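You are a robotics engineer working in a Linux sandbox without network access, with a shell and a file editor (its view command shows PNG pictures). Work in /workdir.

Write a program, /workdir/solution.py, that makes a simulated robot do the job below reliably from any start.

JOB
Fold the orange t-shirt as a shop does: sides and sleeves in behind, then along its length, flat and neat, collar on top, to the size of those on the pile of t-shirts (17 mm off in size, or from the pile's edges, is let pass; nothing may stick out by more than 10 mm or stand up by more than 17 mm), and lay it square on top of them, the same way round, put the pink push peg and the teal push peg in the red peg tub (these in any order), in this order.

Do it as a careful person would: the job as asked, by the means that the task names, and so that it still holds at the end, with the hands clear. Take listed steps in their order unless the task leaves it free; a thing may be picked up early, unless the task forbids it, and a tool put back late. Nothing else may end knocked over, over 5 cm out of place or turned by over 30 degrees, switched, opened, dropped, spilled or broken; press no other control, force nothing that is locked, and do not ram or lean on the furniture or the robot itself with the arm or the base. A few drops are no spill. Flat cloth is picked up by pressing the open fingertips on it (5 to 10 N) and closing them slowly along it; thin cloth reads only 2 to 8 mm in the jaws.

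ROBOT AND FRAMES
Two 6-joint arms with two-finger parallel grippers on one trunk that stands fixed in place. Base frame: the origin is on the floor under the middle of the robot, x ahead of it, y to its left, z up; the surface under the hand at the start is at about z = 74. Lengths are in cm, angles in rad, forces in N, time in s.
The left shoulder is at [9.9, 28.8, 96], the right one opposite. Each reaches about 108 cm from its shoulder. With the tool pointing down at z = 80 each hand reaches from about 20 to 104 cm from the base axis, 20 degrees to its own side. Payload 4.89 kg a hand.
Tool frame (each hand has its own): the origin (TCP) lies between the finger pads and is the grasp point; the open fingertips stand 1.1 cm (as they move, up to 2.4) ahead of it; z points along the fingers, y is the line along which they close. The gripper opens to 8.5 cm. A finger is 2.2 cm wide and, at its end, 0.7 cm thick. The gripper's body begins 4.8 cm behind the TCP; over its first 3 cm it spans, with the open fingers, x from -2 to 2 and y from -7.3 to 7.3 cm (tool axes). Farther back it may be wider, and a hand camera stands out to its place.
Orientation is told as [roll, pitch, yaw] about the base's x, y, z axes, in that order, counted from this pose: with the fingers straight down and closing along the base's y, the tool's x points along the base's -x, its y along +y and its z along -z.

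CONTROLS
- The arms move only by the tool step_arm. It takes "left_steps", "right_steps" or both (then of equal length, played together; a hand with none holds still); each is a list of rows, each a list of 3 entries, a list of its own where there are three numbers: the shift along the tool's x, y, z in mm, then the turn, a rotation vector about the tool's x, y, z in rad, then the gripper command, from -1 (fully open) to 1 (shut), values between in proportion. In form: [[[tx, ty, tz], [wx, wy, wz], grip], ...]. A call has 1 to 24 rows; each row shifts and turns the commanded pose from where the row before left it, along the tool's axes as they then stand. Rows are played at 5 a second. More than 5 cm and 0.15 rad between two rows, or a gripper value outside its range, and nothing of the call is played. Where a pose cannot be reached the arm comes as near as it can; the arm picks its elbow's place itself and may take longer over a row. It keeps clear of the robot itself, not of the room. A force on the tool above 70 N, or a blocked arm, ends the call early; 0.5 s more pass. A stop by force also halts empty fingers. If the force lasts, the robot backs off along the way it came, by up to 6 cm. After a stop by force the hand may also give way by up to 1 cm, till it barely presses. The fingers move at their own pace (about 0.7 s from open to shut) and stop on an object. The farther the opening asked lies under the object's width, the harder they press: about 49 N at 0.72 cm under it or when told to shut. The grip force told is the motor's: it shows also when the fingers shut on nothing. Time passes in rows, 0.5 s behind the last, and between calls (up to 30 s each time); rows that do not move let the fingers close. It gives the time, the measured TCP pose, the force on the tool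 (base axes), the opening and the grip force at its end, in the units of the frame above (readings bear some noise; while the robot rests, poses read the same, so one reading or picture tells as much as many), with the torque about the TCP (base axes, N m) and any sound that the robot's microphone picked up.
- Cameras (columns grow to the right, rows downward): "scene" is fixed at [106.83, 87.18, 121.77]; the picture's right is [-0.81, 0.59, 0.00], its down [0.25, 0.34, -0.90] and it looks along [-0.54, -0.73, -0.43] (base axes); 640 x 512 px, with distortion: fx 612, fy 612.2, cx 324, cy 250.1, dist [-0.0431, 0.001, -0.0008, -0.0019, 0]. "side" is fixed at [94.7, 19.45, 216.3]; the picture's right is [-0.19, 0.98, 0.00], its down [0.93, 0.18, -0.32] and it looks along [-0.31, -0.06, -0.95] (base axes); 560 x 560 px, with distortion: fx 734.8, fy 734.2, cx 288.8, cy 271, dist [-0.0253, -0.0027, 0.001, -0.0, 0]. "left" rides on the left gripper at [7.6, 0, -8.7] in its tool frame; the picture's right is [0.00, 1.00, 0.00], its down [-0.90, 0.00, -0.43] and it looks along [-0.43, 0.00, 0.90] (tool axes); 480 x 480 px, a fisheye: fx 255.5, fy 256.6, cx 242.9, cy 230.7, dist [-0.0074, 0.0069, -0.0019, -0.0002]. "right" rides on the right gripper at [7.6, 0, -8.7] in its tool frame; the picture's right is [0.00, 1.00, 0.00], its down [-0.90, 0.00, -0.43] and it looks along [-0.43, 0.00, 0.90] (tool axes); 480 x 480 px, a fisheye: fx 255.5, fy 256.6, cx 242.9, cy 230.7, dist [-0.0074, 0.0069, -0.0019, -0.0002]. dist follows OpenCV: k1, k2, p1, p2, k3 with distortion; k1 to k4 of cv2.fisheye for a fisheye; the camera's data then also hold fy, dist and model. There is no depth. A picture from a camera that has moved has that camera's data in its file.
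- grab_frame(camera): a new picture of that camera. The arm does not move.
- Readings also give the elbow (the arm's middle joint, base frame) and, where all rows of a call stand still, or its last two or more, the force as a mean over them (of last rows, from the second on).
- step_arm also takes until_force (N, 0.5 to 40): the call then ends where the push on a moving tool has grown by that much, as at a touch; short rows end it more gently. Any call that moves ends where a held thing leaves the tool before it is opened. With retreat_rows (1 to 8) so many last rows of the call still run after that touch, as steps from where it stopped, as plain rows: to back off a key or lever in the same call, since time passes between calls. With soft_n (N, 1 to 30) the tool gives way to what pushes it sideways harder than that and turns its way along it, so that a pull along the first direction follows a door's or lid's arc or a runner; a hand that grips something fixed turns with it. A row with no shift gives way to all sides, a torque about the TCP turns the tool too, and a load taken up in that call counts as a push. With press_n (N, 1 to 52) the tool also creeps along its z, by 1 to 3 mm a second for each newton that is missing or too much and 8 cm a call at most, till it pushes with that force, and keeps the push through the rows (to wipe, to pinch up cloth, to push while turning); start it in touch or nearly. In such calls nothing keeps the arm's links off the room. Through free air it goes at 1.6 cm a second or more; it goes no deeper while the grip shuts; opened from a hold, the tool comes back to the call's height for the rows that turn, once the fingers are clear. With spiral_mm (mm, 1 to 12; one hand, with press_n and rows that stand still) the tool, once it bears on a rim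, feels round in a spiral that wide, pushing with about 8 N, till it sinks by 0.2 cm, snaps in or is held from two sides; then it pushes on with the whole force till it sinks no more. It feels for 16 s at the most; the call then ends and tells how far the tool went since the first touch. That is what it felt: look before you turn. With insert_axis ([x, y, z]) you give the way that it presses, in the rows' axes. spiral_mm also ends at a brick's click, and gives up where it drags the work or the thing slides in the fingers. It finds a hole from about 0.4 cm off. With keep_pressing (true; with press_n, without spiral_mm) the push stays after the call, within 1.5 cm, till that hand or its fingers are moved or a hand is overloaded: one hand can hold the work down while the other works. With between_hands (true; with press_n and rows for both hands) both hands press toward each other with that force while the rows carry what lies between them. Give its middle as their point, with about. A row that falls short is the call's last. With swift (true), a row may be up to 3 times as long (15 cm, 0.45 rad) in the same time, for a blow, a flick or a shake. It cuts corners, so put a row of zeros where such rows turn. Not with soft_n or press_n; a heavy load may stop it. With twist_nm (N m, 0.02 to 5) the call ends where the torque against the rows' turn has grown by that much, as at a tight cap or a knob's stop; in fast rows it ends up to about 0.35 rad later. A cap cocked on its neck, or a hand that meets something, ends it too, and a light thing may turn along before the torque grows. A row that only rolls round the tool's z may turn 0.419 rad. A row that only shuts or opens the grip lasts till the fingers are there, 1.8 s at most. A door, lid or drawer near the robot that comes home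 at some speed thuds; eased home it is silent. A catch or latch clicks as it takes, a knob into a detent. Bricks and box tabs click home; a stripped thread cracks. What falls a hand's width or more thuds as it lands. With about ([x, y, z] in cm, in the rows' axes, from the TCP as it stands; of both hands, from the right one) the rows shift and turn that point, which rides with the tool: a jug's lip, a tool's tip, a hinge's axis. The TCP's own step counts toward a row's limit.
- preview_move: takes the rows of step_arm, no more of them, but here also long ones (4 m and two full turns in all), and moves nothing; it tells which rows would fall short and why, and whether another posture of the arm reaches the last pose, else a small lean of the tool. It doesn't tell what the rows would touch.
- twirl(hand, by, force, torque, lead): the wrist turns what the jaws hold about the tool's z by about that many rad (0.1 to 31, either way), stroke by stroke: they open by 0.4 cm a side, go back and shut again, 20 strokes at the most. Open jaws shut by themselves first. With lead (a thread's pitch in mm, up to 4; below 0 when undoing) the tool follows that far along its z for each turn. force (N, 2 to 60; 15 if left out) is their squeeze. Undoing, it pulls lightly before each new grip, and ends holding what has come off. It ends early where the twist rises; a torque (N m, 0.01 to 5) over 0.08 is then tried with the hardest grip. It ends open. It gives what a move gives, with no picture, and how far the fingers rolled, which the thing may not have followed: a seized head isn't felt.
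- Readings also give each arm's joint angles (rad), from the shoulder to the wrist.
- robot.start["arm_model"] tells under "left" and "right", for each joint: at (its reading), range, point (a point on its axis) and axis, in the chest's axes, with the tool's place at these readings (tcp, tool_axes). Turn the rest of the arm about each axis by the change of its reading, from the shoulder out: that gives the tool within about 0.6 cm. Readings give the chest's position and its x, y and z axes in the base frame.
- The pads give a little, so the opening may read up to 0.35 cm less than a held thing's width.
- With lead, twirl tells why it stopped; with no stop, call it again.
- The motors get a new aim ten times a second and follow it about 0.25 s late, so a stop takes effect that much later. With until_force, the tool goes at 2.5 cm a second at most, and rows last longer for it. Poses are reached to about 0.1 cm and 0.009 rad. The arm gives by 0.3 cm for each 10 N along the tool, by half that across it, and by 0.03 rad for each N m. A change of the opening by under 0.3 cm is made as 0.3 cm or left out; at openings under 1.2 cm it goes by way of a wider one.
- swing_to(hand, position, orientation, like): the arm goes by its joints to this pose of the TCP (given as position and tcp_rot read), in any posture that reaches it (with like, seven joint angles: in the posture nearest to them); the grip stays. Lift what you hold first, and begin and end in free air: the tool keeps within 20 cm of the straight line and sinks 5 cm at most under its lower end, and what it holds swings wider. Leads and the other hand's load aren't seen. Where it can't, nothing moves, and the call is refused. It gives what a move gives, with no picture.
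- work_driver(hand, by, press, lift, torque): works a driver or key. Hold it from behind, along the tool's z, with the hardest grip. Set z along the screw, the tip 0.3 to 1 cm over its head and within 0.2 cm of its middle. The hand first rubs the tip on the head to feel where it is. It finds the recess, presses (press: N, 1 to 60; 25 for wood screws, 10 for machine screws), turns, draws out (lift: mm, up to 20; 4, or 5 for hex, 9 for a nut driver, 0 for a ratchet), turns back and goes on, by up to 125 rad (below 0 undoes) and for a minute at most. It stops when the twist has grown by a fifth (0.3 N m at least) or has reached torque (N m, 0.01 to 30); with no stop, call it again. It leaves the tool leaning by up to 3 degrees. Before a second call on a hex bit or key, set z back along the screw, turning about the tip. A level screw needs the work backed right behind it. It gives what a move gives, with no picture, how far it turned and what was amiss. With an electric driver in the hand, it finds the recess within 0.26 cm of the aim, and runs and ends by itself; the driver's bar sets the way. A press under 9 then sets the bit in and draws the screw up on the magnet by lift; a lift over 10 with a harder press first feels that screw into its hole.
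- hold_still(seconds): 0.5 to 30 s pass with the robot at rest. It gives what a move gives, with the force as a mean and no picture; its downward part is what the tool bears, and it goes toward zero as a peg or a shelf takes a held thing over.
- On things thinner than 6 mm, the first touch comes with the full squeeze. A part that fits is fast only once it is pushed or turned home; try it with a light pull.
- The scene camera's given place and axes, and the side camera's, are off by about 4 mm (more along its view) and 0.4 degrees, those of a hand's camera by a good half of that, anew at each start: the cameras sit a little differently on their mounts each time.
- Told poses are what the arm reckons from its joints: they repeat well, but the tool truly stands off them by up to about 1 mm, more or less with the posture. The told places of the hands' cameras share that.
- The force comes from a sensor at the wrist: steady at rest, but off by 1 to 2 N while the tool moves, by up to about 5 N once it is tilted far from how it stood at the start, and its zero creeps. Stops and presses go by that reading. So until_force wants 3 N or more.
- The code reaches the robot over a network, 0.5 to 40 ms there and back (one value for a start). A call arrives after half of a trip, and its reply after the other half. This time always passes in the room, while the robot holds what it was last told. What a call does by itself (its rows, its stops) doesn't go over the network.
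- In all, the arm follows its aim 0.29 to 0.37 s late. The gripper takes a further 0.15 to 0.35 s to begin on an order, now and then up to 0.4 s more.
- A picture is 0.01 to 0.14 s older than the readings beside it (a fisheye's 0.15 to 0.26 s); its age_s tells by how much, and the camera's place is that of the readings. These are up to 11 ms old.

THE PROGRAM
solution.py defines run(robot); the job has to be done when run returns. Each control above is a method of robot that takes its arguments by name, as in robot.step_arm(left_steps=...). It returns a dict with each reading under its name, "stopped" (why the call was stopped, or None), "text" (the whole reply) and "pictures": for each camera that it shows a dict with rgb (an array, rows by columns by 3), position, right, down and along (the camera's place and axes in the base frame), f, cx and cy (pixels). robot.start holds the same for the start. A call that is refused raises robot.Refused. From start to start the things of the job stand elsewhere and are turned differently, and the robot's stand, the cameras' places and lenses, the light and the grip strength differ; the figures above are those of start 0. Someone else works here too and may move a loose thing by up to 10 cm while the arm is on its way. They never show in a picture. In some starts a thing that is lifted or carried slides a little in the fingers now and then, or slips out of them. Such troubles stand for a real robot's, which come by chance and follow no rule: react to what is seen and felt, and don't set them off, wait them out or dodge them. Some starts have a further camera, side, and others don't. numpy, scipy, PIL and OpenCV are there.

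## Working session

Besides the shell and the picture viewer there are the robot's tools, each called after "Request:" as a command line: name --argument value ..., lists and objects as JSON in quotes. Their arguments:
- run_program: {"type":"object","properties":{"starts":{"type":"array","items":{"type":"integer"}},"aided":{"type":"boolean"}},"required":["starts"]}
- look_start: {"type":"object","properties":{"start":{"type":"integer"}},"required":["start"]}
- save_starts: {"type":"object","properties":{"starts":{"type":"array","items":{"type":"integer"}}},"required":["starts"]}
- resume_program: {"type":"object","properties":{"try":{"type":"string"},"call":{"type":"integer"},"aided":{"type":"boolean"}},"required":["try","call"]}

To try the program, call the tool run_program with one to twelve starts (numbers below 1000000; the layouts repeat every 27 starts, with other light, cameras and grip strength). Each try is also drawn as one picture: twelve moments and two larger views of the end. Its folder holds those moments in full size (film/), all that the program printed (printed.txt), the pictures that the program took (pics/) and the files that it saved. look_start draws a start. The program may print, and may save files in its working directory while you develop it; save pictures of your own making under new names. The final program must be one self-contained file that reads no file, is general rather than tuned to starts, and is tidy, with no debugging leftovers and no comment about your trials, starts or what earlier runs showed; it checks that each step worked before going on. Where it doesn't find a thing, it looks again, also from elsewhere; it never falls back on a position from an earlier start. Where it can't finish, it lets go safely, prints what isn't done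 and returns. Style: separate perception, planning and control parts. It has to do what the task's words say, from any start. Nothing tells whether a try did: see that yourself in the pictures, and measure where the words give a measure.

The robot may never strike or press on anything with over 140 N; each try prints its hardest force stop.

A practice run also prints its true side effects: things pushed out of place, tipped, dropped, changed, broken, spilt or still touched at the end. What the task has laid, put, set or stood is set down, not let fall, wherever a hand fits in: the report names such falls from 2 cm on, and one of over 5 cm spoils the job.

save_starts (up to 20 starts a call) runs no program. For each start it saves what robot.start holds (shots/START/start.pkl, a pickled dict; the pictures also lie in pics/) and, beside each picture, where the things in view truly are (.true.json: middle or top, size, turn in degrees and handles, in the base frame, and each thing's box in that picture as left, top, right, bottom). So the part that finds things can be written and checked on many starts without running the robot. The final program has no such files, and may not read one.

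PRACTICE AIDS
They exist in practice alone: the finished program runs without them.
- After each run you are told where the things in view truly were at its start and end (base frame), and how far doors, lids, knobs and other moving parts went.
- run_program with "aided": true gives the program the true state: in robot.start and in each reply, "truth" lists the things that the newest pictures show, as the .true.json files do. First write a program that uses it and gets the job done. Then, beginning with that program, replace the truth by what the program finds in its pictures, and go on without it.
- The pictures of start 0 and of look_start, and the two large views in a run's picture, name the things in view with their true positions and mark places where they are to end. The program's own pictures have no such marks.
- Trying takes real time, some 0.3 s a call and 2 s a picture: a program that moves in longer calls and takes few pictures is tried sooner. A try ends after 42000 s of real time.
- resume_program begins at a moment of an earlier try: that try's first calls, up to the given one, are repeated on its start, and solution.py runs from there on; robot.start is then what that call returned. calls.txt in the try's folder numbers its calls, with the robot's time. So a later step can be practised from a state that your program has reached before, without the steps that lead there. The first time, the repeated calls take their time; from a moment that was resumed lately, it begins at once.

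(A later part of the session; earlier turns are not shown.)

```bash
cd /workdir; cat src/e_plan.py src/f_arms.py
```

```text
# ================================================================ planning: pile and pegs

SPARE_REACH = 2.5    # what the left hand can do beyond its easy reach
PEG_SQUEEZE = 1.45   # opening asked for on a peg
PEG_ROOM = 2.5       # between a peg and the shirt

Push = namedtuple("Push", "hand keys after swept")


def out_of_reach(pile):
    """By how much the pile is too far for the left hand to help lay the shirt on it with ease."""
    return max(distance("left", pile.frame.at(8.5, 8.2)) - 98.5, distance("left", pile.frame.at(-13.5, 8.2)) - 97.0, 0.0)


def slid(pile, side, length, slip, bend):
    """The pile after a push on one side (0 to 3; 0 is the near one) along an arc that slants and bends to the left."""
    frame = pile.frame
    way = length * heading(frame.yaw + side * np.pi / 2 + slip + bend * length / 2)
    return pile._replace(frame=Frame(frame.o + way, frame.yaw + bend * length))


def push_moves(pile, side, length, slip, bend, boxes):
    """Two open fingertips, leant so as to touch only the lowest shirt, push the pile along an arc."""
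    piles = [slid(pile, side, share * length, slip, bend) for share in (0, 0.33, 0.67, 1)]
    frames = [box.frame.moved(0, 0, side * np.pi / 2) for box in piles]
    track = [frames[0].moved(-2.6), *frames, frames[-1].moved(-2.5)]
    half = (pile.width if side % 2 else pile.length) / 2
    for lean, roll, hand in product((0.45, 0.25, 0.1, 0.0), (0.0, 0.13), HANDS[::-1]):
        back, z = half + 1.1 * np.cos(lean) - 1.3 * np.sin(lean), 0.4 + 1.1 * np.sin(lean) - 1.3 * np.cos(lean) + 4.6 * roll
        roll *= np.sign(frames[0].v @ outward(hand, pile.frame.o))
        offset = np.clip(-half * slip - 80 * bend, -1.5, 1.5) - 10 * roll
        plane = bearing(frames[0].at(-back) - shoulder(hand))
        over_pile = wrap(frames[0].yaw + np.pi - plane)
        yaw = plane + (over_pile if abs(over_pile) < 2.3 else wrap(frames[0].yaw - plane)) - frames[0].yaw
        low = [Pose(frame.at(-back, offset, z), frame.yaw + yaw, lean * frame.u + roll * frame.v, WIDE) for frame in track]
        if any(posture(hand, pose).stretch > STRETCH for pose in low):
            continue
        keys = [{hand: pose} for pose in (reachable(hand, low[0].shifted(12 * UP)), *low, reachable(hand, low[-1].shifted(12 * UP)))]
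        if not fault(interpolate({OTHER[hand]: resting(OTHER[hand]), **keys[0]}, keys[1:]), boxes, 1.0):
            trail = [frame.at(-back - 2, offset + v)[:2] for frame in track for v in (6, -6)]
            return Push(hand, keys, piles[-1], hull(np.vstack([*(box.outline() for box in piles), trail])))
    return None


def plan_push(pile, miss, edge, boxes):
    """The push that does most to bring miss(pile) to zero, or None if none helps."""
    options, before = [], miss(pile)
    for side, slip, bend in product(range(4), (-0.28, -0.14, 0, 0.14, 0.28), (-0.012, 0, 0.012)):
        for length in np.arange(1.5, 33):
            after = slid(pile, side, length, slip, bend)
            if miss(after) > before or edge.local(after.outline())[:, 0].min() < 1 or room(after.outline(), boxes) < 1.2:
                break
            options.append((miss(after) + length * (0.15 + 0.1 * abs(slip) + 5 * abs(bend)), side, length, slip, bend))
    for cost, *arc in sorted(options)[:200]:
        push = cost < before and push_moves(pile, *arc, boxes)
        if push:
            return push
    return None


def plan_fetch(pile, edge, boxes):
    """Up to three pushes that bring the pile into both hands' reach, or None."""
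    pushes = []
    while out_of_reach(pile) > SPARE_REACH:
        push = len(pushes) < 3 and plan_push(pile, out_of_reach, edge, boxes)
        if not push:
            return None
        pushes.append(push)
        pile = push.after
    return pushes


def peg_grip(hand, peg, boxes, width=4.4):
    """A pose that has the peg between its open fingers, or None."""
    plane = bearing(peg.frame.o - shoulder(hand))
    yaw = plane + wrap(peg.frame.yaw - plane, np.pi)
    for along, turn, opening, lean in product((0, 2.2, -2.2), (0, -np.sign(yaw - plane) * np.pi), (width, 3.2), (0, 0.2, -0.2)):
        pose = Pose(peg.frame.at(along, 0, 0.35 + abs(lean)), yaw + turn, lean * peg.frame.v, opening)
        try:
            keys = [{hand: reachable(hand, pose.shifted(z * UP))} for z in (12, 0)]
        except Trouble:
            return None
        path = interpolate({OTHER[hand]: resting(OTHER[hand]), **keys[0]}, keys[1:], 2)
        if abs(pose.yaw - keys[1][hand].yaw) < 0.01 and np.linalg.norm(keys[1][hand].tilt) < 0.3 and not fault(path, boxes, 0.8):
            return keys[1][hand]
    return None


def holding_at(hand, grip, peg, goal):
    """The pose that holds the peg at the goal as the grip holds it where it lies."""
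    plane = bearing(goal.frame.o - shoulder(hand))
    turn = plane + wrap(grip.yaw + goal.frame.yaw - peg.frame.yaw - plane, np.pi) - grip.yaw
    spin = turned(UP, turn)
    return Pose(goal.frame.o + spin @ (grip.tip - peg.frame.o), grip.yaw + turn, spin @ grip.tilt, PEG_SQUEEZE)


def free_spot(peg, hand, tub, edge, boxes, keep_out):
    """A clear place where this hand can lay a peg, if possible one from which it can be taken to the tub."""
    taker = nearer_hand(tub.frame.o)
    spots = [peg._replace(frame=edge.moved(u, v)) for u in np.arange(8, 50, 3) for v in np.arange(-66, 67, 3)]
    spots = [spot for spot in spots if 40 < distance(hand, spot.frame.o) < 88]
    detour = 20 if len(keep_out) > 1 else 200
    spots.sort(key=lambda spot: np.linalg.norm(spot.frame.o - peg.frame.o) + detour * (distance(taker, spot.frame.o) > 86))
    for spot in spots:
        if (room(spot.outline(), boxes) > 6.5 and all(room(area, [spot]) > 4.5 for area in keep_out)
                and peg_grip(hand, spot, boxes)):
            return spot
    raise Trouble("there is no free place to lay a peg")


def tub_place(peg, tub, others):
    """Where a peg goes in the tub: lengthwise beside the middle, as far as may be from those in it."""
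    places = [peg._replace(frame=tub.frame.moved(0, 0, turn).moved(0, v)) for turn in (0, np.pi / 2) for v in (1.9, -1.9)]
    return max(places, key=lambda place: min(room(place.outline(), others), 1.0))


# ================================================================ planning: the whole

def effort(hand, point):
    """Grows with the lean that a hand needs to get to a point."""
    return max(0.0, distance(hand, point) + 0.009 * (point[2] - TABLE) ** 2 - 90) ** 2


def packet_box(frame):
    """The room that the packet takes, from the frame of the turned shirt."""
    return Box(frame.moved(30), 24, 20, 4)


def flip_options(shirt, edge, things):
    """Places to lay the shirt on its face, collar toward the robot, and which hand takes which end; easiest first."""
    options = []
    for collar_hand, side, y in product(HANDS, (1, -1), shirt.o[1] + np.arange(-21, 22, 1.5)):
        hem_hand, target = OTHER[collar_hand], edge.moved(PAR['A'].get('on', ON_TABLE), y, np.pi)
        outline = target.world(half_folded(side))
        cost = (effort(collar_hand, shirt.at(SHOULDER_GRIP, side * FOLD)) + 0.05 * (y - 5) ** 2
                + effort(hem_hand, target.at(HEM_GRIP, -side * (FOLD + 2)))
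                + 0.5 * effort(hem_hand, target.at(HEM_GRIP, side * 17, 25))
                + 1.5 * (effort("left", target.at(2.3, -7)) + effort("right", target.at(2.3, 7))))
        free = room(outline, [things["tub"], things["pile"]])
        cost += 8 * max(0, 5 - free) ** 2 + sum(25 for name in PEGS if room(outline, [things[name]]) < PEG_ROOM)
        if free > 1.5:
            options.append((cost, Flip(collar_hand, side, target)))
    return [flip for _, flip in sorted(options, key=lambda option: option[0])]


def plan_flip(shirt, edge, things):
    """The easiest way to turn the shirt over after which all the other steps can be done too."""
    boxes, fetches = [things["tub"], things["pile"]], {}
    for flip in flip_options(shirt, edge, things):
        target, side = flip.target, flip.side
        inner, outer = HALF_SHIRT[2:4] * (1, side)
        lying = HalfFolded(target, side, 15.7, target.moved(*(inner + outer) / 2, bearing(side * (outer - inner))))
        if not (workable(boxes, flip_moves, shirt, flip) and plan_flap(lying, boxes)
                and workable(boxes, halving_moves, Strip(target, np.poly1d([0.0, 0.0]), np.poly1d([2 * FOLD])))):
            continue
        if target.o[1] not in fetches:
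            fetches[target.o[1]] = plan_fetch(things["pile"], edge, [things["tub"], packet_box(target)])
        if fetches[target.o[1]] is not None:
            return flip
        WHY.append('fetch')  #D
    raise Trouble("there is no room within reach to turn the shirt over")


# ================================================================ control: the arms

CLOTH = 0.04         # the least that shut jaws read with cloth between them


def grip_command(width):
    return float(np.clip(1 - 2 * width / WIDE, -1, 1))


def row(before, after):
    """The step_arm row that leads from one pose to the next."""
    old, new = before.axes(), after.axes()
    shift = after.tip - before.tip - TIP * (new - old)[:, 2]
    return [(10 * old.T @ shift).tolist(), Rotation.from_matrix(old.T @ new).as_rotvec().tolist(), grip_command(after.width)]


class Arms:
    """Moves the hands through poses and reads them back."""

    def __init__(self, robot):
        self.robot = robot
        self.reading = robot.start
        self.aim = {hand: resting(hand) for hand in HANDS}
        self.loads = {}          # hand -> the opening under which its load is gone

    def pose(self, hand):
        axes = Rotation.from_euler("xyz", self.reading[hand + "_tcp_rot"]).as_matrix() @ np.diag([-1.0, 1, -1])
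        return Pose.from_axes(self.reading[hand + "_position"] + TIP * axes[:, 2], axes, self.aim[hand].width, self.aim[hand].yaw)

    def poses(self):
        return {hand: self.pose(hand) for hand in HANDS}

    def opening(self, hand):
        return self.reading[hand + "_grip_width"]

    def empty_hands(self):
        return [hand for hand, least in self.loads.items() if self.opening(hand) < least]

    def pictures(self, hands=HANDS):
        return [Picture(grab(self, hand)) for hand in hands]  #D
        return [Picture(self.robot.grab_frame(camera=hand)["pictures"][hand]) for hand in hands]

    def call(self, rows, **options):
        try:
            self.reading = self.robot.step_arm(**{hand + "_steps": steps for hand, steps in rows.items()}, **options)
        except self.robot.Refused as refusal:
            raise Trouble(f"a move was refused ({refusal})") from None
        say(self)  #D
        return self.reading["stopped"]

    def miss(self, poses):
        """How far the hands are from these poses; a turn counts with the way of a point 8 cm off."""
        return max(np.linalg.norm(pose.tip - poses[hand].tip) + 8 * np.linalg.norm(pose.axes() - poses[hand].axes(), 2)
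                   for hand, pose in self.poses().items())

    def move(self, keys, step=4.6, **options):
        """Plays poses (hand -> Pose) one after another. Returns whether an until_force touch ended it."""
        hands = [hand for hand in HANDS if any(hand in key for key in keys)]
        path, stalls = interpolate(self.poses(), keys, step), 0
        problem = fault(path[2:], margin=-1.0)
        if problem:
            raise Trouble(problem)
        while len(path) > 1:
            part = path[:25]
            stopped = self.call({hand: [row(a[hand], b[hand]) for a, b in zip(part, part[1:])] for hand in hands}, **options)
            self.aim = part[-1]
            if self.empty_hands() or (self.loads and "held thing left" in (stopped or "")):
                self.loads = {}
                raise Lost("something slipped out of a hand")
            if stopped and "until_force" in options:
                return True
            done = len(part) - 1
            if stopped or self.miss(part[-1]) > 1.5:
                log('SHORT', '%.1f' % self.miss(part[-1]), len(part) - 1, [l for l in self.reading['text'].splitlines() if not l.startswith(('left_','right_','chest'))])  #D
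                done, stalls = min(range(done), key=lambda index: self.miss(part[index])), stalls + 1
                self.aim = part[done]
                if stalls > 2 or "force" in (stopped or "") or self.miss(part[done]) > 6:
                    raise Trouble(f"the arms did not get through a move ({stopped or 'they fell short'})")
            path = interpolate(self.poses(), path[done + 1:], 1.5 * step)
        return False

    def travel(self, goal):
        """Takes empty hands to poses in free air: together if they can, else one after the other."""
        now = self.poses()
        up = {hand: reachable(hand, pose.shifted((TABLE + 13 - pose.tip[2]) * UP)) for hand, pose in now.items() if pose.tip[2] < TABLE + 10.5}
        single = [{hand: pose} for hand, pose in goal.items()]
        aside = [{hand: resting(hand)._replace(yaw=0.5 * (now[hand].yaw + goal.get(hand, now[hand]).yaw) * keep)} for keep in (1, 0) for hand in HANDS]
        for first, then in product([[], *([key] for key in aside), aside[2:], aside[:1:-1]], ([goal], single, single[::-1])):
            keys = [key for key in (up, *first, *then) if key]
            if not fault(interpolate(now, keys)[2:], margin=0.5):
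                return self.move(keys + keys[-1:]) if keys else False
        raise Trouble("there is no free way for the arms")

    def pinch(self, hands, slide, force=7.0):
        """Presses the open fingertips on cloth and closes them slowly along it, while the hands move by slide."""
        start = self.aim[hands[0]].width
        self.call({hand: [[[0, 0, 0], [0, 0, 0], grip_command(start)]] * 4 for hand in hands}, press_n=force)
        widths = [*np.arange(start, 1.3, -0.31), 0.0, 0.0, 0.0]
        rows = {}
        for hand in hands:
            shift = 10 * self.pose(hand).axes().T @ slide / start
            rows[hand] = [[(shift * (before - width) + (0.6 * (-1) ** index, 0, 0)).tolist(), [0, 0, 0], grip_command(width)]
                          for index, (before, width) in enumerate(zip(widths, widths[1:]))]
            self.aim = {**self.aim, hand: self.aim[hand].opened(0.0)}
        self.call(rows, press_n=force)

    def lift(self, keys, step):
        """Carries cloth through poses with both hands. If it escapes, goes back to where it began and returns False."""
        keys = [self.poses(), *keys]
        self.loads = dict.fromkeys(HANDS, CLOTH)
        try:
            self.move(keys[1:2], step)
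            self.move(keys[2:], step)
        except Lost:
            self.move(keys[min(range(len(keys)), key=lambda index: self.miss(keys[index]))::-1], step)
            return False
        self.loads = {}
        return True

    def let_go(self, hands=HANDS):
        """Opens the jaws where they are and lifts the hands off."""
        self.loads = {}
        self.move([{hand: self.pose(hand).shifted(0.1 * UP).opened(max(self.aim[hand].width, 3.0)) for hand in hands}] * 3)
        self.travel({})

    def set_down(self):
        """Lowers whatever the hands hold until it touches, and lets go of it."""
        self.loads = {}
        shut = {hand: pose for hand, pose in self.poses().items() if pose.width < 2}
        if shut:
            sink = min(pose.tip[2] for pose in shut.values()) - TABLE - 0.3
            self.move([{hand: pose.shifted(-sink * UP) for hand, pose in shut.items()}], 2.0, until_force=5)
        self.let_go()
```

```bash
cd /workdir; cat src/g_job.py src/x_dev.py
```

```text
# ================================================================ control: the job

# Pairs of places for the left and the right camera from which the table is searched.
LOOKOUTS = [((60, 32), (62, -38)), ((76, 14), (76, -20)), ((50, 52), (50, -56)), ((78, 46), (78, -52)), ((44, 16), (44, -16))]


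class Job:
    """The steps of the job, each checked before the next one."""

    def __init__(self, robot):
        self.arms = Arms(robot)
        self.edge = None
        self.things = {}
        self.cloth = []          # outlines of the table's parts that the shirt takes or will take
        self.home = None         # where the pile stood before it was pushed
        self.kinds = dict(KINDS)
        self.doubted = {}        # where things were last missed

    def boxes(self, *left_out):
        return [box for name, box in self.things.items() if name not in left_out]

    # ------------------------------------------------------------ looking

    def look(self, points, height=26.0):
        """Pictures from above these points (hand -> place)."""
        poses = {hand: vantage(hand, point, height) for hand, point in points.items()}
        self.arms.travel(fitted(poses) if len(poses) == 2 else poses)
        pictures = self.arms.pictures(points)
        for name, last in self.things.items():
            with suppress(Trouble):
                box = self.find(pictures, name)
                if displacement(box, last) > 3:
                    self.things[name] = box
                    log('noticed', name, box.frame.o)  #D
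        return pictures

    def find(self, pictures, name):
        box = find_box(pictures, name, self.kinds[name])
        if name in self.things and box.width > 0.75 * box.length:
            last = self.things[name].frame.yaw
            return box._replace(frame=Frame(box.frame.o, last + wrap(box.frame.yaw - last, np.pi / 2)))
        return box

    def search(self, finder):
        """What a finder makes of pictures of the table, taken from more and more places until it succeeds."""
        pictures = []
        for points in LOOKOUTS:
            pictures += self.look(dict(zip(HANDS, points)), 32)
            try:
                return finder(pictures)
            except Trouble as trouble:
                problem = trouble
                log('search', trouble)  #D
        raise problem

    def survey(self):
        """Finds the table's edge, all loose things and the shirt."""
        def finder(pictures):
            self.edge = table_edge(pictures)
            self.things = {name: find_box(pictures, name, kind) for name, kind in KINDS.items()}
            return find_shirt(cloth_outline(pictures, self.edge, 0.3))
        return self.search(finder)

    def locate(self, name):
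        """Looks closely at a thing where it was last seen, and for it if it is no longer there."""
        for _ in range(3):
            place = self.things[name].frame.o
            try:
                box = self.find(self.look({nearer_hand(place): place}, 22 + 1.5 * self.kinds[name].top), name)
            except Trouble:
                box = self.search(partial(self.find, name=name))
            self.things[name] = box
            log('located', name, box.frame.o[:2].round(2), round(np.degrees(box.frame.yaw), 1), truth_of(name))  #D
            if np.linalg.norm(box.frame.o - place) < 5:
                break
        return box

    def has_moved(self, name, hand):
        """Whether this hand's camera misses a thing where it was found, unless it has been found there twice."""
        box, doubted = self.things[name], self.doubted.get(name)
        if shows(self.arms.pictures([hand])[0], self.edge, self.kinds[name], box) or (doubted and displacement(box, doubted) < 1.5):
            return False
        log('moved', name)  #D
        self.doubted[name] = box
        return True

    def measure_shirt(self, guess, height, measure):
        """Measures the shirt's outline with both cameras; if that fails, also from other places."""
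        ends = sorted((guess.at(12), guess.at(33)), key=lambda point: point[0])
        far = min(HANDS, key=lambda hand: self.arms.pose(OTHER[hand]).tip[0])
        for back, apart, above in ((6, 9, 26), (2, 15, 32)):
            points = {hand: end + (-back, SIDE[hand] * apart, 0) for hand, end in zip((OTHER[far], far), ends)}
            try:
                return measure(cloth_outline(self.look(points, above), self.edge, height))
            except Trouble as trouble:
                problem = trouble
                log('measure', trouble)  #D
        raise problem

    # ------------------------------------------------------------ the shirt

    def take_cloth(self, fold):
        """Pinches the cloth with both hands; a hand that gets none tries again farther in."""
        arms, hands = self.arms, HANDS
        arms.move([fold.grip])
        for attempt in (1, 2, 3):
            arms.pinch(hands, fold.slide * fold.inward, 5.5 + 1.5 * attempt)
            hands = [hand for hand in hands if arms.opening(hand) < CLOTH]
            if not hands:
                return
            again = {hand: fold.grip[hand].shifted(0.6 * attempt * fold.inward) for hand in hands}
            arms.move([{hand: arms.pose(hand).shifted(2 * UP) for hand in hands},
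                       {hand: pose.shifted(2 * UP) for hand, pose in again.items()}, again])
        raise Trouble("the cloth could not be pinched")

    def fold_over(self, fold, step, tag):
        """Plays a fold from above its grip; returns False if the cloth escaped and was laid back."""
        self.take_cloth(fold)
        show(self, tag + '1', 'left', 'right')  #D
        if not self.arms.lift(fold.lift, 1.5 * step):
            self.arms.let_go()
            return False
        show(self, tag + '2', *ALL)  #D
        self.arms.move(fold.lay, step)
        show(self, tag + '3', *ALL)  #D
        if tag == 'B':  #D
            self.arms.move(fold.release[:4], 3.0); show(self, 'B5', 'left', 'right'); self.arms.move(fold.release[4:], 3.0); show(self, 'B6', *ALL); return True  #D
        self.arms.move(fold.release, 3.0)
        return True

    def turn_over(self):
        """Lays the shirt on its face with one side folded in; returns how it was laid."""
        shirt = self.survey()
        for _ in range(4):
            shirt = self.measure_shirt(shirt, 0.3, find_shirt)
            outline = shirt.world(SHIRT)
            flip = plan_flip(shirt, self.edge, self.things)
            planned(self, shirt, flip)  #D
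            self.cloth = [hull(outline), hull(flip.target.world(half_folded(flip.side)))]
            self.clear(self.cloth[1], PEG_ROOM)
            fold = flip_moves(shirt, flip)
            self.arms.travel(displaced(fold.grip, 11 * UP))
            if not follows(cloth_outline(self.arms.pictures(), self.edge, 0.3), outline):
                shirt = self.survey()
            elif self.fold_over(fold, 2.4, 'A'):
                self.cloth = self.cloth[1:]
                return flip
        raise Trouble("the shirt could not be turned over")

    def turn_in(self, flip):
        """Folds the second side in; returns the shirt's frame."""
        for _ in range(3):
            shirt = self.measure_shirt(flip.target, 0.4, lambda points: measure_half_folded(points, flip.target, flip.side))
            measured(self, 'A4', shirt)  #D
            fold = plan_flap(shirt, self.boxes()) or plan_flap(shirt, self.boxes(), -0.7)
            if not fold:
                raise Trouble("the shirt's open side cannot be reached")
            self.arms.travel(displaced(fold.grip, 11 * UP))
            if self.fold_over(fold, 2.0, 'B'):
                return shirt.frame
        raise Trouble("the second side could not be folded in")

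    def halve(self, guess):
        """Lays the hem on the collar; returns the frame of the fold."""
        for _ in range(3):
            strip = self.measure_shirt(guess, 0.5, lambda points: measure_strip(points, guess, 35))
            measured(self, 'B4', strip)  #D
            fold = halving_moves(strip)
            self.arms.travel(displaced(fold.grip, 11 * UP))
            if self.fold_over(fold, 2.2, 'C'):
                return strip.frame.moved(19.5)
        raise Trouble("the shirt could not be folded along its length")

    def measure_packet(self, guess):
        for hand, height in product(sorted(HANDS, key=lambda hand: distance(hand, guess.o)), (24, 32)):
            pictures = self.look({hand: guess.at(12)}, height)
            try:
                return measure_strip(cloth_outline(pictures, self.edge, 1.2, True), guess, 15), table_edge(pictures)
            except Trouble as trouble:
                problem = trouble
                log('measure', trouble)  #D
        raise problem

    def lay_on_pile(self, guess):
        """Takes the folded shirt at the table's edge and lays it on the pile."""
        arms = self.arms
        for attempt in range(3):
            pile = self.locate("pile")
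            packet, edge = self.measure_packet(guess)
            measured(self, 'C4', packet, edge)  #D
            moves = transfer_moves(packet, edge, pile, 0.5 * attempt)
            arms.travel(displaced(moves.approach[0], 11 * UP))
            arms.move(moves.approach, 3.0)
            show(self, 'T0', *ALL)  #D
            arms.move(moves.close, 1.0)
            show(self, 'T1', *ALL)  #D
            if min(map(arms.opening, HANDS)) < CLOTH or not arms.lift(moves.lift, 3.2):
                arms.move([*moves.close[2::-1], *moves.approach[::-1]], 1.5)
                continue
            self.aim_frame = pile.frame  #D
            show(self, 'T2', *ALL)  #D
            arms.move(moves.lay, 2.2)
            show(self, 'T3', *ALL)  #D
            arms.move(moves.release, 3.0)
            self.cloth, self.kinds["pile"] = [], TOPPED_PILE
            return pile
        raise Trouble("the folded shirt could not be taken up")

    # ------------------------------------------------------------ the pile

    def slide_pile(self, miss, enough, fixed):
        """Pushes the pile until miss(pile) is small enough; returns whether it is."""
        for _ in range(6):
            pile = self.locate("pile")
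            if miss(pile) <= enough:
                return True
            push = plan_push(pile, miss, self.edge, [self.things["tub"], *fixed])
            if not push:
                break
            self.clear(push.swept, 1.5, push.after._replace(length=pile.length + 16, width=pile.width + 16).outline())
            self.arms.travel(push.keys[0])
            if not self.has_moved("pile", push.hand):
                self.home = self.home or pile
                self.arms.move(push.keys[1:2], 3.0)
                self.arms.move(push.keys[2:], 1.8)
                self.things["pile"] = push.after
        return False

    def fetch_pile(self, packet):
        self.slide_pile(out_of_reach, SPARE_REACH, [packet])
        self.clear(self.things["pile"].outline(), 2.0)

    def return_pile(self):
        if self.home and not self.slide_pile(lambda pile: displacement(pile, self.home), 3.0, []):
            print("Not done: the pile is not back in its place.")
        self.home = None

    # ------------------------------------------------------------ the pegs

    def take_peg(self, name, hand):
        """Grips a peg across its middle; returns the grip."""
        arms = self.arms
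        arms.travel({OTHER[hand]: resting(OTHER[hand])})
        for _ in range(5):
            grip = peg_grip(hand, self.things[name], self.boxes(name))
            if not grip:
                return None
            arms.travel({hand: reachable(hand, grip.shifted(11 * UP))})
            if not (self.has_moved(name, hand) or arms.move([{hand: grip.shifted(3 * UP)}, {hand: grip}], until_force=8)):
                arms.move([{hand: grip.opened(PEG_SQUEEZE)}] * 4)
                if arms.opening(hand) > PEG_SQUEEZE + 0.15:
                    arms.loads[hand] = PEG_SQUEEZE + 0.15
                    return grip
                arms.let_go([hand])
            self.locate(name)
        raise Trouble(f"the {name} could not be gripped")

    def carry(self, name, hand, pose):
        """Takes a held peg to above a pose, no higher than it must."""
        now = self.arms.pose(hand)
        way = hull([point[:2] + 5 * heading(yaw)[:2] for point in (now.tip, pose.tip) for yaw in np.arange(8) * np.pi / 4])
        level = TABLE + 2.6 + max((box.top for box in self.boxes(name) if room(way, [box]) < 4), default=0.0)
        self.arms.move([{hand: reachable(hand, end.shifted((level - end.tip[2]) * UP))} for end in (now, pose)], 3.0)

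    def move_peg(self, name, hand, goal, in_tub=False):
        """Sets a peg down at the goal, or back where it was if the tub is no longer there."""
        arms = self.arms
        grip, peg = self.take_peg(name, hand), self.things[name]
        if not grip:
            return
        down = holding_at(hand, grip, peg, goal)
        try:
            self.carry(name, hand, down)
            if (in_tub and self.has_moved("tub", hand)) or not self.lower(hand, down):
                goal, down = peg, grip.opened(PEG_SQUEEZE)
                self.carry(name, hand, down)
                self.lower(hand, down)
            self.things[name] = goal
        except Lost:
            self.things[name] = peg._replace(frame=Frame(arms.pose(hand).tip, peg.frame.yaw))
        arms.let_go([hand])

    def lower(self, hand, pose):
        """Lowers a held peg until it touches; returns whether that was about as low as the pose."""
        self.arms.move([{hand: reachable(hand, pose.shifted(-0.8 * UP))}], 1.5, until_force=4)
        return self.arms.pose(hand).tip[2] < pose.tip[2] + 2.8

    def shift_peg(self, name, keep_out):
        """Lays a peg in a free place, from where it can be taken to the tub if there is such a place."""
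        peg = self.locate(name)
        hand = nearer_hand(peg.frame.o)
        self.move_peg(name, hand, free_spot(peg, hand, self.things["tub"], self.edge, self.boxes(name), keep_out))
        self.locate(name)

    def clear(self, area, margin, *keep_out):
        """Takes the pegs out of an area, to places outside some others too."""
        for name in PEGS:
            for attempt in range(4):
                if room(area, [self.things[name]]) >= margin:
                    break
                if attempt == 3:
                    raise Trouble(f"the {name} is in the way")
                self.shift_peg(name, [area, *keep_out, *self.cloth])

    def put_in_tub(self, name):
        for _ in range(7):
            tub = self.locate("tub")
            hand = nearer_hand(tub.frame.o)
            if shows(self.arms.pictures([hand])[0], self.edge, KINDS[name], tub):
                return
            peg = self.locate(name)
            if peg_grip(hand, peg, self.boxes(name)):
                self.move_peg(name, hand, tub_place(peg, tub, self.boxes(name, "tub")), in_tub=True)
            else:
                self.shift_peg(name, [])
        raise Trouble(f"the {name} does not get into the tub")

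    # ------------------------------------------------------------ the whole

    def do_shirt(self):
        crease = self.halve(self.turn_in(self.turn_over()))
        self.fetch_pile(packet_box(crease.moved(-19.5)))
        pile = self.lay_on_pile(crease)
        inspect(self, pile)  #D
        self.return_pile()

    def withdraw(self):
        self.arms.travel({hand: resting(hand) for hand in HANDS})


def attempt(step):
    """Runs a step; returns what went wrong, or None."""
    try:
        step()
    except Trouble as trouble:
        log('TROUBLE', trouble); import traceback; log(traceback.format_exc())  #D
        return str(trouble)
    return None


def run(robot):
    job = Job(robot)
    setup(job)  #D
    steps = [("folding the shirt onto the pile", job.do_shirt)]
    steps += [(f"putting the {name} in the tub", partial(job.put_in_tub, name)) for name in PEGS]
    steps = dev_steps(job, steps)  #D
    for index, (_, step) in enumerate(steps):
        problem = attempt(step)
        if problem:
            print(f"Stopped because {problem}. Not done: {'; '.join(title for title, _ in steps[index:])}.")
            attempt(job.arms.set_down)
            attempt(job.return_pile)
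            break
    problem = attempt(job.withdraw)
    if problem:
        print(f"The hands are not back at rest: {problem}.")

import json,time,collections
T0=time.time(); FAKE=False; PAR=collections.defaultdict(dict); ALL=('left','right','scene','side'); SEEN={}; COUNT=collections.Counter()
np.set_printoptions(precision=2,suppress=True)
def log(*a):
    with open('log.txt','a') as f: print(*a,file=f)
def say(s):
    l=s.reading
    log('t=%.1f'%l['clock'],l['stopped'] or '',*['| %s %s %s F%s w%.2f g%.0f'%(h[0],l[h+'_position'],l[h+'_tcp_rot'],l[h+'_force'],l[h+'_grip_width'],l[h+'_finger_force']) for h in('left','right')])
def note(r):
    tr=r.get('truth') or []
    for t in (tr['things'] if isinstance(tr,dict) else tr):
        if 'centre' in t: SEEN[t['name']]=t
    return tr
LAST={}
def grab(arms,c):
    r=arms.robot.grab_frame(camera=c); LAST[c]=(r['pictures'][c],note(r)); return r['pictures'][c]
def keep(job,tag,c):
    p,tr=LAST[c]; F=job.aim_frame
    if not FAKE: cv2.imwrite(f'x_{tag}_{c}.png',p['rgb'][...,::-1]); json.dump({**{k:(x.tolist() if hasattr(x,'tolist') else x) for k,x in p.items() if k!='rgb'},'truth':tr,'frame':[*F.o,F.yaw]},open(f'x_{tag}_{c}.json','w'))
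def state(job,tag):
    F=job.aim_frame; t=SEEN.get('orange t-shirt'); L=lambda q:[*np.round(F.local(q),1).tolist(),round(float(q[2]-F.o[2]),1)]
    if t and not FAKE: log('#',tag,'T%d'%(time.time()-T0),'own',[L(q) for q in t['own_corners']],'cor',[L(q) for q in t['corners']],'neck',L(t['neck']),'mid',L(t['centre']),'top %.1f'%(t['top_z']-F.o[2]),t['lies_open'])
def show(job,tag,*cams):
    if FAKE: return
    for c in cams:
        if c in job.arms.robot.start['pictures']: grab(job.arms,c); keep(job,tag,c)
    state(job,tag)
NAMES={'pile':'folded blue t-shirt','tub':'red peg tub','pink peg':'pink push peg','teal peg':'teal push peg'}
def truth_of(name):
    t=SEEN.get(NAMES[name]); return t and (t['centre'],t['yaw']+90*(name=='pile'))
def planned(job,shirt,flip):
    job.aim_frame=flip.target; log('plan',flip.collar_hand,flip.side,flip.target.o,'edge',job.edge.o[0].round(2),round(job.edge.yaw,3),'shirt',shirt.o,round(shirt.yaw,3))
def measured(job,tag,m,edge=None):
    F=job.aim_frame; log('measured',tag,F.local(m.frame.o),'%.1f'%np.degrees(wrap(m.frame.yaw-F.yaw)),*(('hem %.1f'%m.hem,'cuff',m.frame.local(m.cuff.o),'%.0f'%np.degrees(wrap(m.cuff.yaw-m.frame.yaw))) if tag=='A4' else ('w',m.width([0,10,20,40]),'skew %.2f'%m.end(7))),edge and ('edge',edge.at(0,m.frame.o[1])[0].round(2),round(edge.yaw,3)))
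    for c in HANDS: keep(job,tag,c)
    show(job,tag,'scene','side')
def topview(job,pile,tag):
    F=job.aim_frame; job.arms.travel({'left':resting('left')}); P=job.look({'right':F.o},32); keep(job,tag,'right'); state(job,tag)
    try:
        pts=cloth_outline(P,job.edge,7.3,True); pts=pts[pile.distance(pts)<5]; m=measure_strip(pts,F.moved(-11.45),18); u=F.local(pts)[:,0]
        log('measured',tag,F.local(m.frame.o),'%.1f'%np.degrees(wrap(m.frame.yaw-F.yaw)),'w',m.width([0,10,20]),'skew %.2f'%m.end(7),'far',np.percentile(u,[85,95,100]),'pile',truth_of('pile'))
    except Trouble as e: log('measure',e)
def inspect(job,pile):
    job.aim_frame=F=Frame(pile.frame.o,pile.frame.yaw,80.2); A=job.arms; X=PAR['X']; topview(job,pile,'T4'); show(job,'T4','scene')
    try:
        for tag,p in (('T5',Pose(F.at(0,14,-.5),F.yaw-np.pi/2,-.62*F.v,WIDE)),('T6',Pose(F.at(-16,0,-.5),F.yaw,.62*F.u,WIDE))):
            p=reachable('right',p)
            if hand_room(p,[pile._replace(top=9)])>0.5: A.travel({'right':p.shifted(12*UP)}); A.move([{'right':p}]); show(job,tag,'right')
        still=lambda n:{h:[[[0,0,0],[0,0,0],-1]]*n for h in HANDS}
        if X.get('pat'):
            A.travel(abreast(F,-5,8,6.5,0,WIDE,(.2,.2)))
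            for u in (-5,5):
                A.move([abreast(F,u,4,6.5,0,WIDE,(.2,.2)),abreast(F,u,-.5,6.5,0,WIDE,(.2,.2))]); A.call(still(5),press_n=X['pat']); A.move([abreast(F,u,4,6.5,0,WIDE,(.2,.2))])
            topview(job,pile,'T7')
        if X.get('shift'):
            du,dv,t,z=X['shift']; A.travel(abreast(F,0,8,6.5,0,WIDE,(.2,.2))); A.move([abreast(F,0,z,6.5,0,WIDE,(.2,.2))]); G=F.moved(du,dv,t)
            A.move([abreast(G,0,z,6.5,0,WIDE,(.2,.2))],.5); A.move([abreast(G,0,5,6.5,0,WIDE,(.2,.2))]); topview(job,pile,'T8')
    except Trouble as e: log('TROUBLE dev',e)
def setup(job):
    r=job.arms.robot; note(r.start); job.aim_frame=Frame((0,0),0); key=tuple(r.start['left_position'][:2])
    if key in KEY: PAR.update(VAR[KEY.index(key)][1])
    log(dict(PAR))
def dev_steps(job,steps):
    return DEV(job,steps) if 'DEV' in globals() else steps
```

```bash
cd /workdir; ls dev; cat dev/sub.py dev/lg.py dev/tv.py dev/mo.py dev/plan1.py dev/mkvar.py; cat dev/v11.txt; nproc
```

```text
build.sh
cols.py
e1.py
e2.py
e3.py
e4.py
e5.py
e6.py
e7.py
e8.py
e_map.py
fake.py
fake2.py
fake3.py
fd0.py
fold0.py
gap1.py
gap2.py
geo.py
kin.py
lay0.py
layouts.py
lg.py
lib0.py
map.py
mkvar.py
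mo.py
mont.py
off.py
old
plan1.py
rd.py
reach1.py
see1.py
sub.py
tops.py
tops2.py
tv.py
v10.txt
v11.txt
v9.txt
x_dry.py
def sub(path,*pairs):
    path='/workdir/'+path; s=open(path).read()
    for a,b in zip(pairs[::2],pairs[1::2]):
        assert s.count(a)==1,(path,a,s.count(a)); s=s.replace(a,b)
    open(path,'w').write(s)
def between(path,a,b,new):
    path='/workdir/'+path; s=open(path).read(); i=s.index(a); j=s.index(b,i) if b else len(s); open(path,'w').write(s[:i]+new+s[j:])
import sys,glob,re
# lg.py run tags(comma; also M=measured,X=trouble/short,V=variant) [starts]
run=sys.argv[1]; tags=sys.argv[2].split(',')
dirs=[f'/workdir/runs/{run}_start{s}' for s in sys.argv[3:]] or sorted(glob.glob(f'/workdir/runs/{run}_*'),key=lambda d:int(d.split('start')[1]))
def c(s): return re.sub(r'\s+',' ',s.replace('], [','|').replace(', ',' ').replace('[[','').replace(']]','').replace("'",'').replace('np.float64',''))
for d in dirs:
    print('==',d.split('start')[1],end=' ')
    L=open(d+'/log.txt').read().splitlines()
    print(c(L[0]) if 'V' in tags else '',*[c(l)[:40] for l in L if l.startswith('plan') and 'V' in tags])
    for l in L:
        if l.startswith('# ') and l.split()[1] in tags: print('  ',re.sub(r' T\d+ ',' ',c(l[2:]),count=1))
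        if l.startswith('measured') and ('M' in tags or 'M'+l.split()[1] in tags): print('  ',c(l[9:]))
        if 'X' in tags and l.startswith(('TROUBLE','SHORT','measure ','search','moved','noticed')): print('  ',c(l)[:210])
import sys,glob,numpy as np,cv2,json
sys.path.insert(0,'/workdir/dev'); from geo import *
# tv.py run cols half u0 z TAG_cam[,TAG_cam..] [starts]  : top views in the frame saved with the picture
run=sys.argv[1]; cols=int(sys.argv[2]); half,u0,z=map(float,sys.argv[3:6]); S=1560//cols; res=half*2/S; ims=[]
dirs=[f'/workdir/runs/{run}_start{s}' for s in sys.argv[7:]] or sorted(glob.glob(f'/workdir/runs/{run}_*'),key=lambda d:int(d.split('start')[1]))
for d in dirs:
  for n in sys.argv[6].split(','):
    try: cam=load(f'{d}/x_{n}.png')
    except Exception: ims.append(np.zeros((S,S,3),'u1')); continue
    x,y,z0,yaw=cam['frame']; c=(x+u0*np.cos(yaw),y+u0*np.sin(yaw))
    t=grid(topview(cam,c,yaw,half,z0+z,res),res); cv2.putText(t,d.split('start')[1]+' '+n,(3,14),0,.5,(0,0,255),1); ims.append(t[:S,:S])
while len(ims)%cols: ims.append(ims[0]*0)
cv2.imwrite('/workdir/view/a.jpg',np.vstack([np.hstack(ims[i:i+cols]) for i in range(0,len(ims),cols)])[...,::-1],[1,88])
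import sys,cv2,numpy as np,glob
# mo.py run cols name[:crop],name.. starts
run=sys.argv[1]; cols=int(sys.argv[2]); S=1560//cols; ims=[]
for s in sys.argv[4:]:
  for a in sys.argv[3].split('+'):
    n,*c=a.split(':'); im=cv2.imread(f'/workdir/runs/{run}_start{s}/x_{n}.png')
    if im is None: im=np.zeros((480,480,3),'u1')
    if c: x0,y0,x1,y1=map(int,c[0].split(',')); im=im[y0:y1,x0:x1]
    k=S/max(im.shape[:2]); im=cv2.resize(im,None,fx=k,fy=k,interpolation=cv2.INTER_CUBIC if k>1 else cv2.INTER_AREA)
    cv2.putText(im,s+' '+n,(3,14),0,.5,(0,255,255),1); ims.append(im)
H=max(i.shape[0] for i in ims); W=max(i.shape[1] for i in ims)
ims=[cv2.copyMakeBorder(i,0,H-i.shape[0],0,W-i.shape[1],0) for i in ims]
while len(ims)%cols: ims.append(ims[0]*0)
cv2.imwrite('/workdir/view/a.jpg',np.vstack([np.hstack(ims[i:i+cols]) for i in range(0,len(ims),cols)]),[1,88])
import sys,glob,time,json,collections; sys.path.insert(0,'/workdir/dev')
import map as M; from layouts import layout; from reach1 import EDGE,pile_of
exec(''.join(open('/workdir/src/'+f+'.py').read() for f in ('a_base','b_see','c_arm','d_fold','e_plan')))
PAR=collections.defaultdict(dict); log=lambda *a:None
np.set_printoptions(precision=1,suppress=True)
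def world(i):
    L=layout(i); c,y,_=pile_of(i)
    if i==14: c=[79.7,-42]
    T={'pile':Box(Frame(c,np.radians(y)),22.9,18.9,6.2)}
    for n,m in (('tub','red peg tub'),('pink peg','pink push peg'),('teal peg','teal push peg')):
        t=L.get(m) or {14:dict(centre=(80,45),yaw=-90),16:dict(centre=(80,45),yaw=-120)}[i]; k=KINDS[n]; T[n]=Box(Frame(t['centre'],wrap(np.radians(t['yaw']),np.pi)),k.length,k.width,k.top)
    c=np.array(L['orange t-shirt']['own_corners']); return Frame((c[0]+c[1])/2,bearing(c[0]-c[1])-np.pi/2),Frame((EDGE[i],0),0),T
def back(pile,home,E,boxes):
    miss=lambda b:np.linalg.norm(b.frame.o-home.frame.o)+12*abs(b.frame.yaw-home.frame.yaw); out=[]
    while miss(pile)>3 and len(out)<4:
        p=plan_push(pile,miss,E,boxes)
        if not p: break
        pile=p.after; out.append((p.hand[0],np.round(np.linalg.norm(p.keys[2][p.hand].tilt),2).item(),round(float(miss(pile)),1)))
    return out
if __name__=='__main__':
  ims=[]
  for i in list(map(int,sys.argv[1:])) or range(27):
    F,E,T=world(i); WHY.clear(); t0=time.time()
    try: fl=plan_flip(F,E,T)
    except Trouble as x: print(i,collections.Counter(w[:36] for w in WHY).most_common(4)); continue
    ex={'plan':fl.target.world(half_folded(fl.side))}; P=plan_fetch(T['pile'],E,[T['tub'],packet_box(fl.target)]); pile=P[-1].after if P else T['pile']
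    ex['plan2']=pile.outline()
    tr=transfer_moves(Strip(fl.target.moved(21.3),np.poly1d([0,0.]),np.poly1d([18.6])),E,pile); keys=[*tr.approach,*tr.close,*tr.lift,*tr.lay,*tr.release]
    path=interpolate(displaced(keys[0],10*UP),keys)
    print(i,len(WHY),fl.collar_hand,fl.side,'y %.0f'%fl.target.o[1],'pegs',[n[0] for n in PEGS if room(ex['plan'],[T[n]])<PEG_ROOM],[(p.hand[0],np.round(np.linalg.norm(p.keys[0][p.hand].tilt),2).item(),(p.keys[5][p.hand].tip-p.keys[2][p.hand].tip)[:2]) for p in P],'turn %.2f'%(pile.frame.yaw-T['pile'].frame.yaw),'back',back(pile,T['pile'],E,[T['tub']]),
      'T',fault(path,[T['tub'],pile],.5),'tilt',tr.lay[-1]['left'].tilt[:2]*10,tr.release[3]['left'].tilt[:2]*10,'knuckle z %.1f'%min(posture(h,q[h]).links[3][1][2] for q in path for h in HANDS),'%.1fs'%(time.time()-t0))
    ims.append(M.draw(i,ex))
  M.sheet(ims)
import pickle,sys
VAR=eval(open(sys.argv[1]).read())
print('VAR=',VAR); print('KEY=',[tuple(pickle.load(open(f'/workdir/shots/{v[0]}/start.pkl','rb'))['left_position'][:2]) for v in VAR])
[(5,dict(X=dict(pat=6,shift=(1,-1.5,0,-.6)))),
(32,dict(A=dict(on=37.2),T=dict(low=4.5,pitch=.6),X=dict(shift=(-1.5,0,.06,-.3)))),
(59,dict(A=dict(on=39.2),C=dict(hem=39.8),T=dict(low=3.2,track=[(1,0),(5,0),(5.5,4),(4.5,9)]))),
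(0,dict(B=dict(wide=3.6),T=dict(low=3.0),X=dict(pat=10))),
(20,dict(B=dict(inset=-.3),C=dict(inset=-.4),X=dict(shift=(1.5,0,-.06,-.9)))),
(13,dict(B=dict(inset=-1.6,jaws=3.2),T=dict(bite=1.5))),
(7,dict(B=dict(track=[(3,1.0),(3.5,4),(3.5,8)]),T=dict(last=-.2))),
(17,dict(T=dict(pitch=.9))),
(24,dict(B=dict(jaws=3.2),C=dict(jaws=3.2),T=dict(pitch=.9,low=3.2))),
(2,dict(B=dict(up=3.5),T=dict(end=1.9))),
(9,dict(B=dict(inset=-1.0,roll=0,jaws=2.6),T=dict(pitch=.8))),
(1,dict(A=dict(on=37.2),T=dict(pitch=.9,low=4.5)))]
2
```

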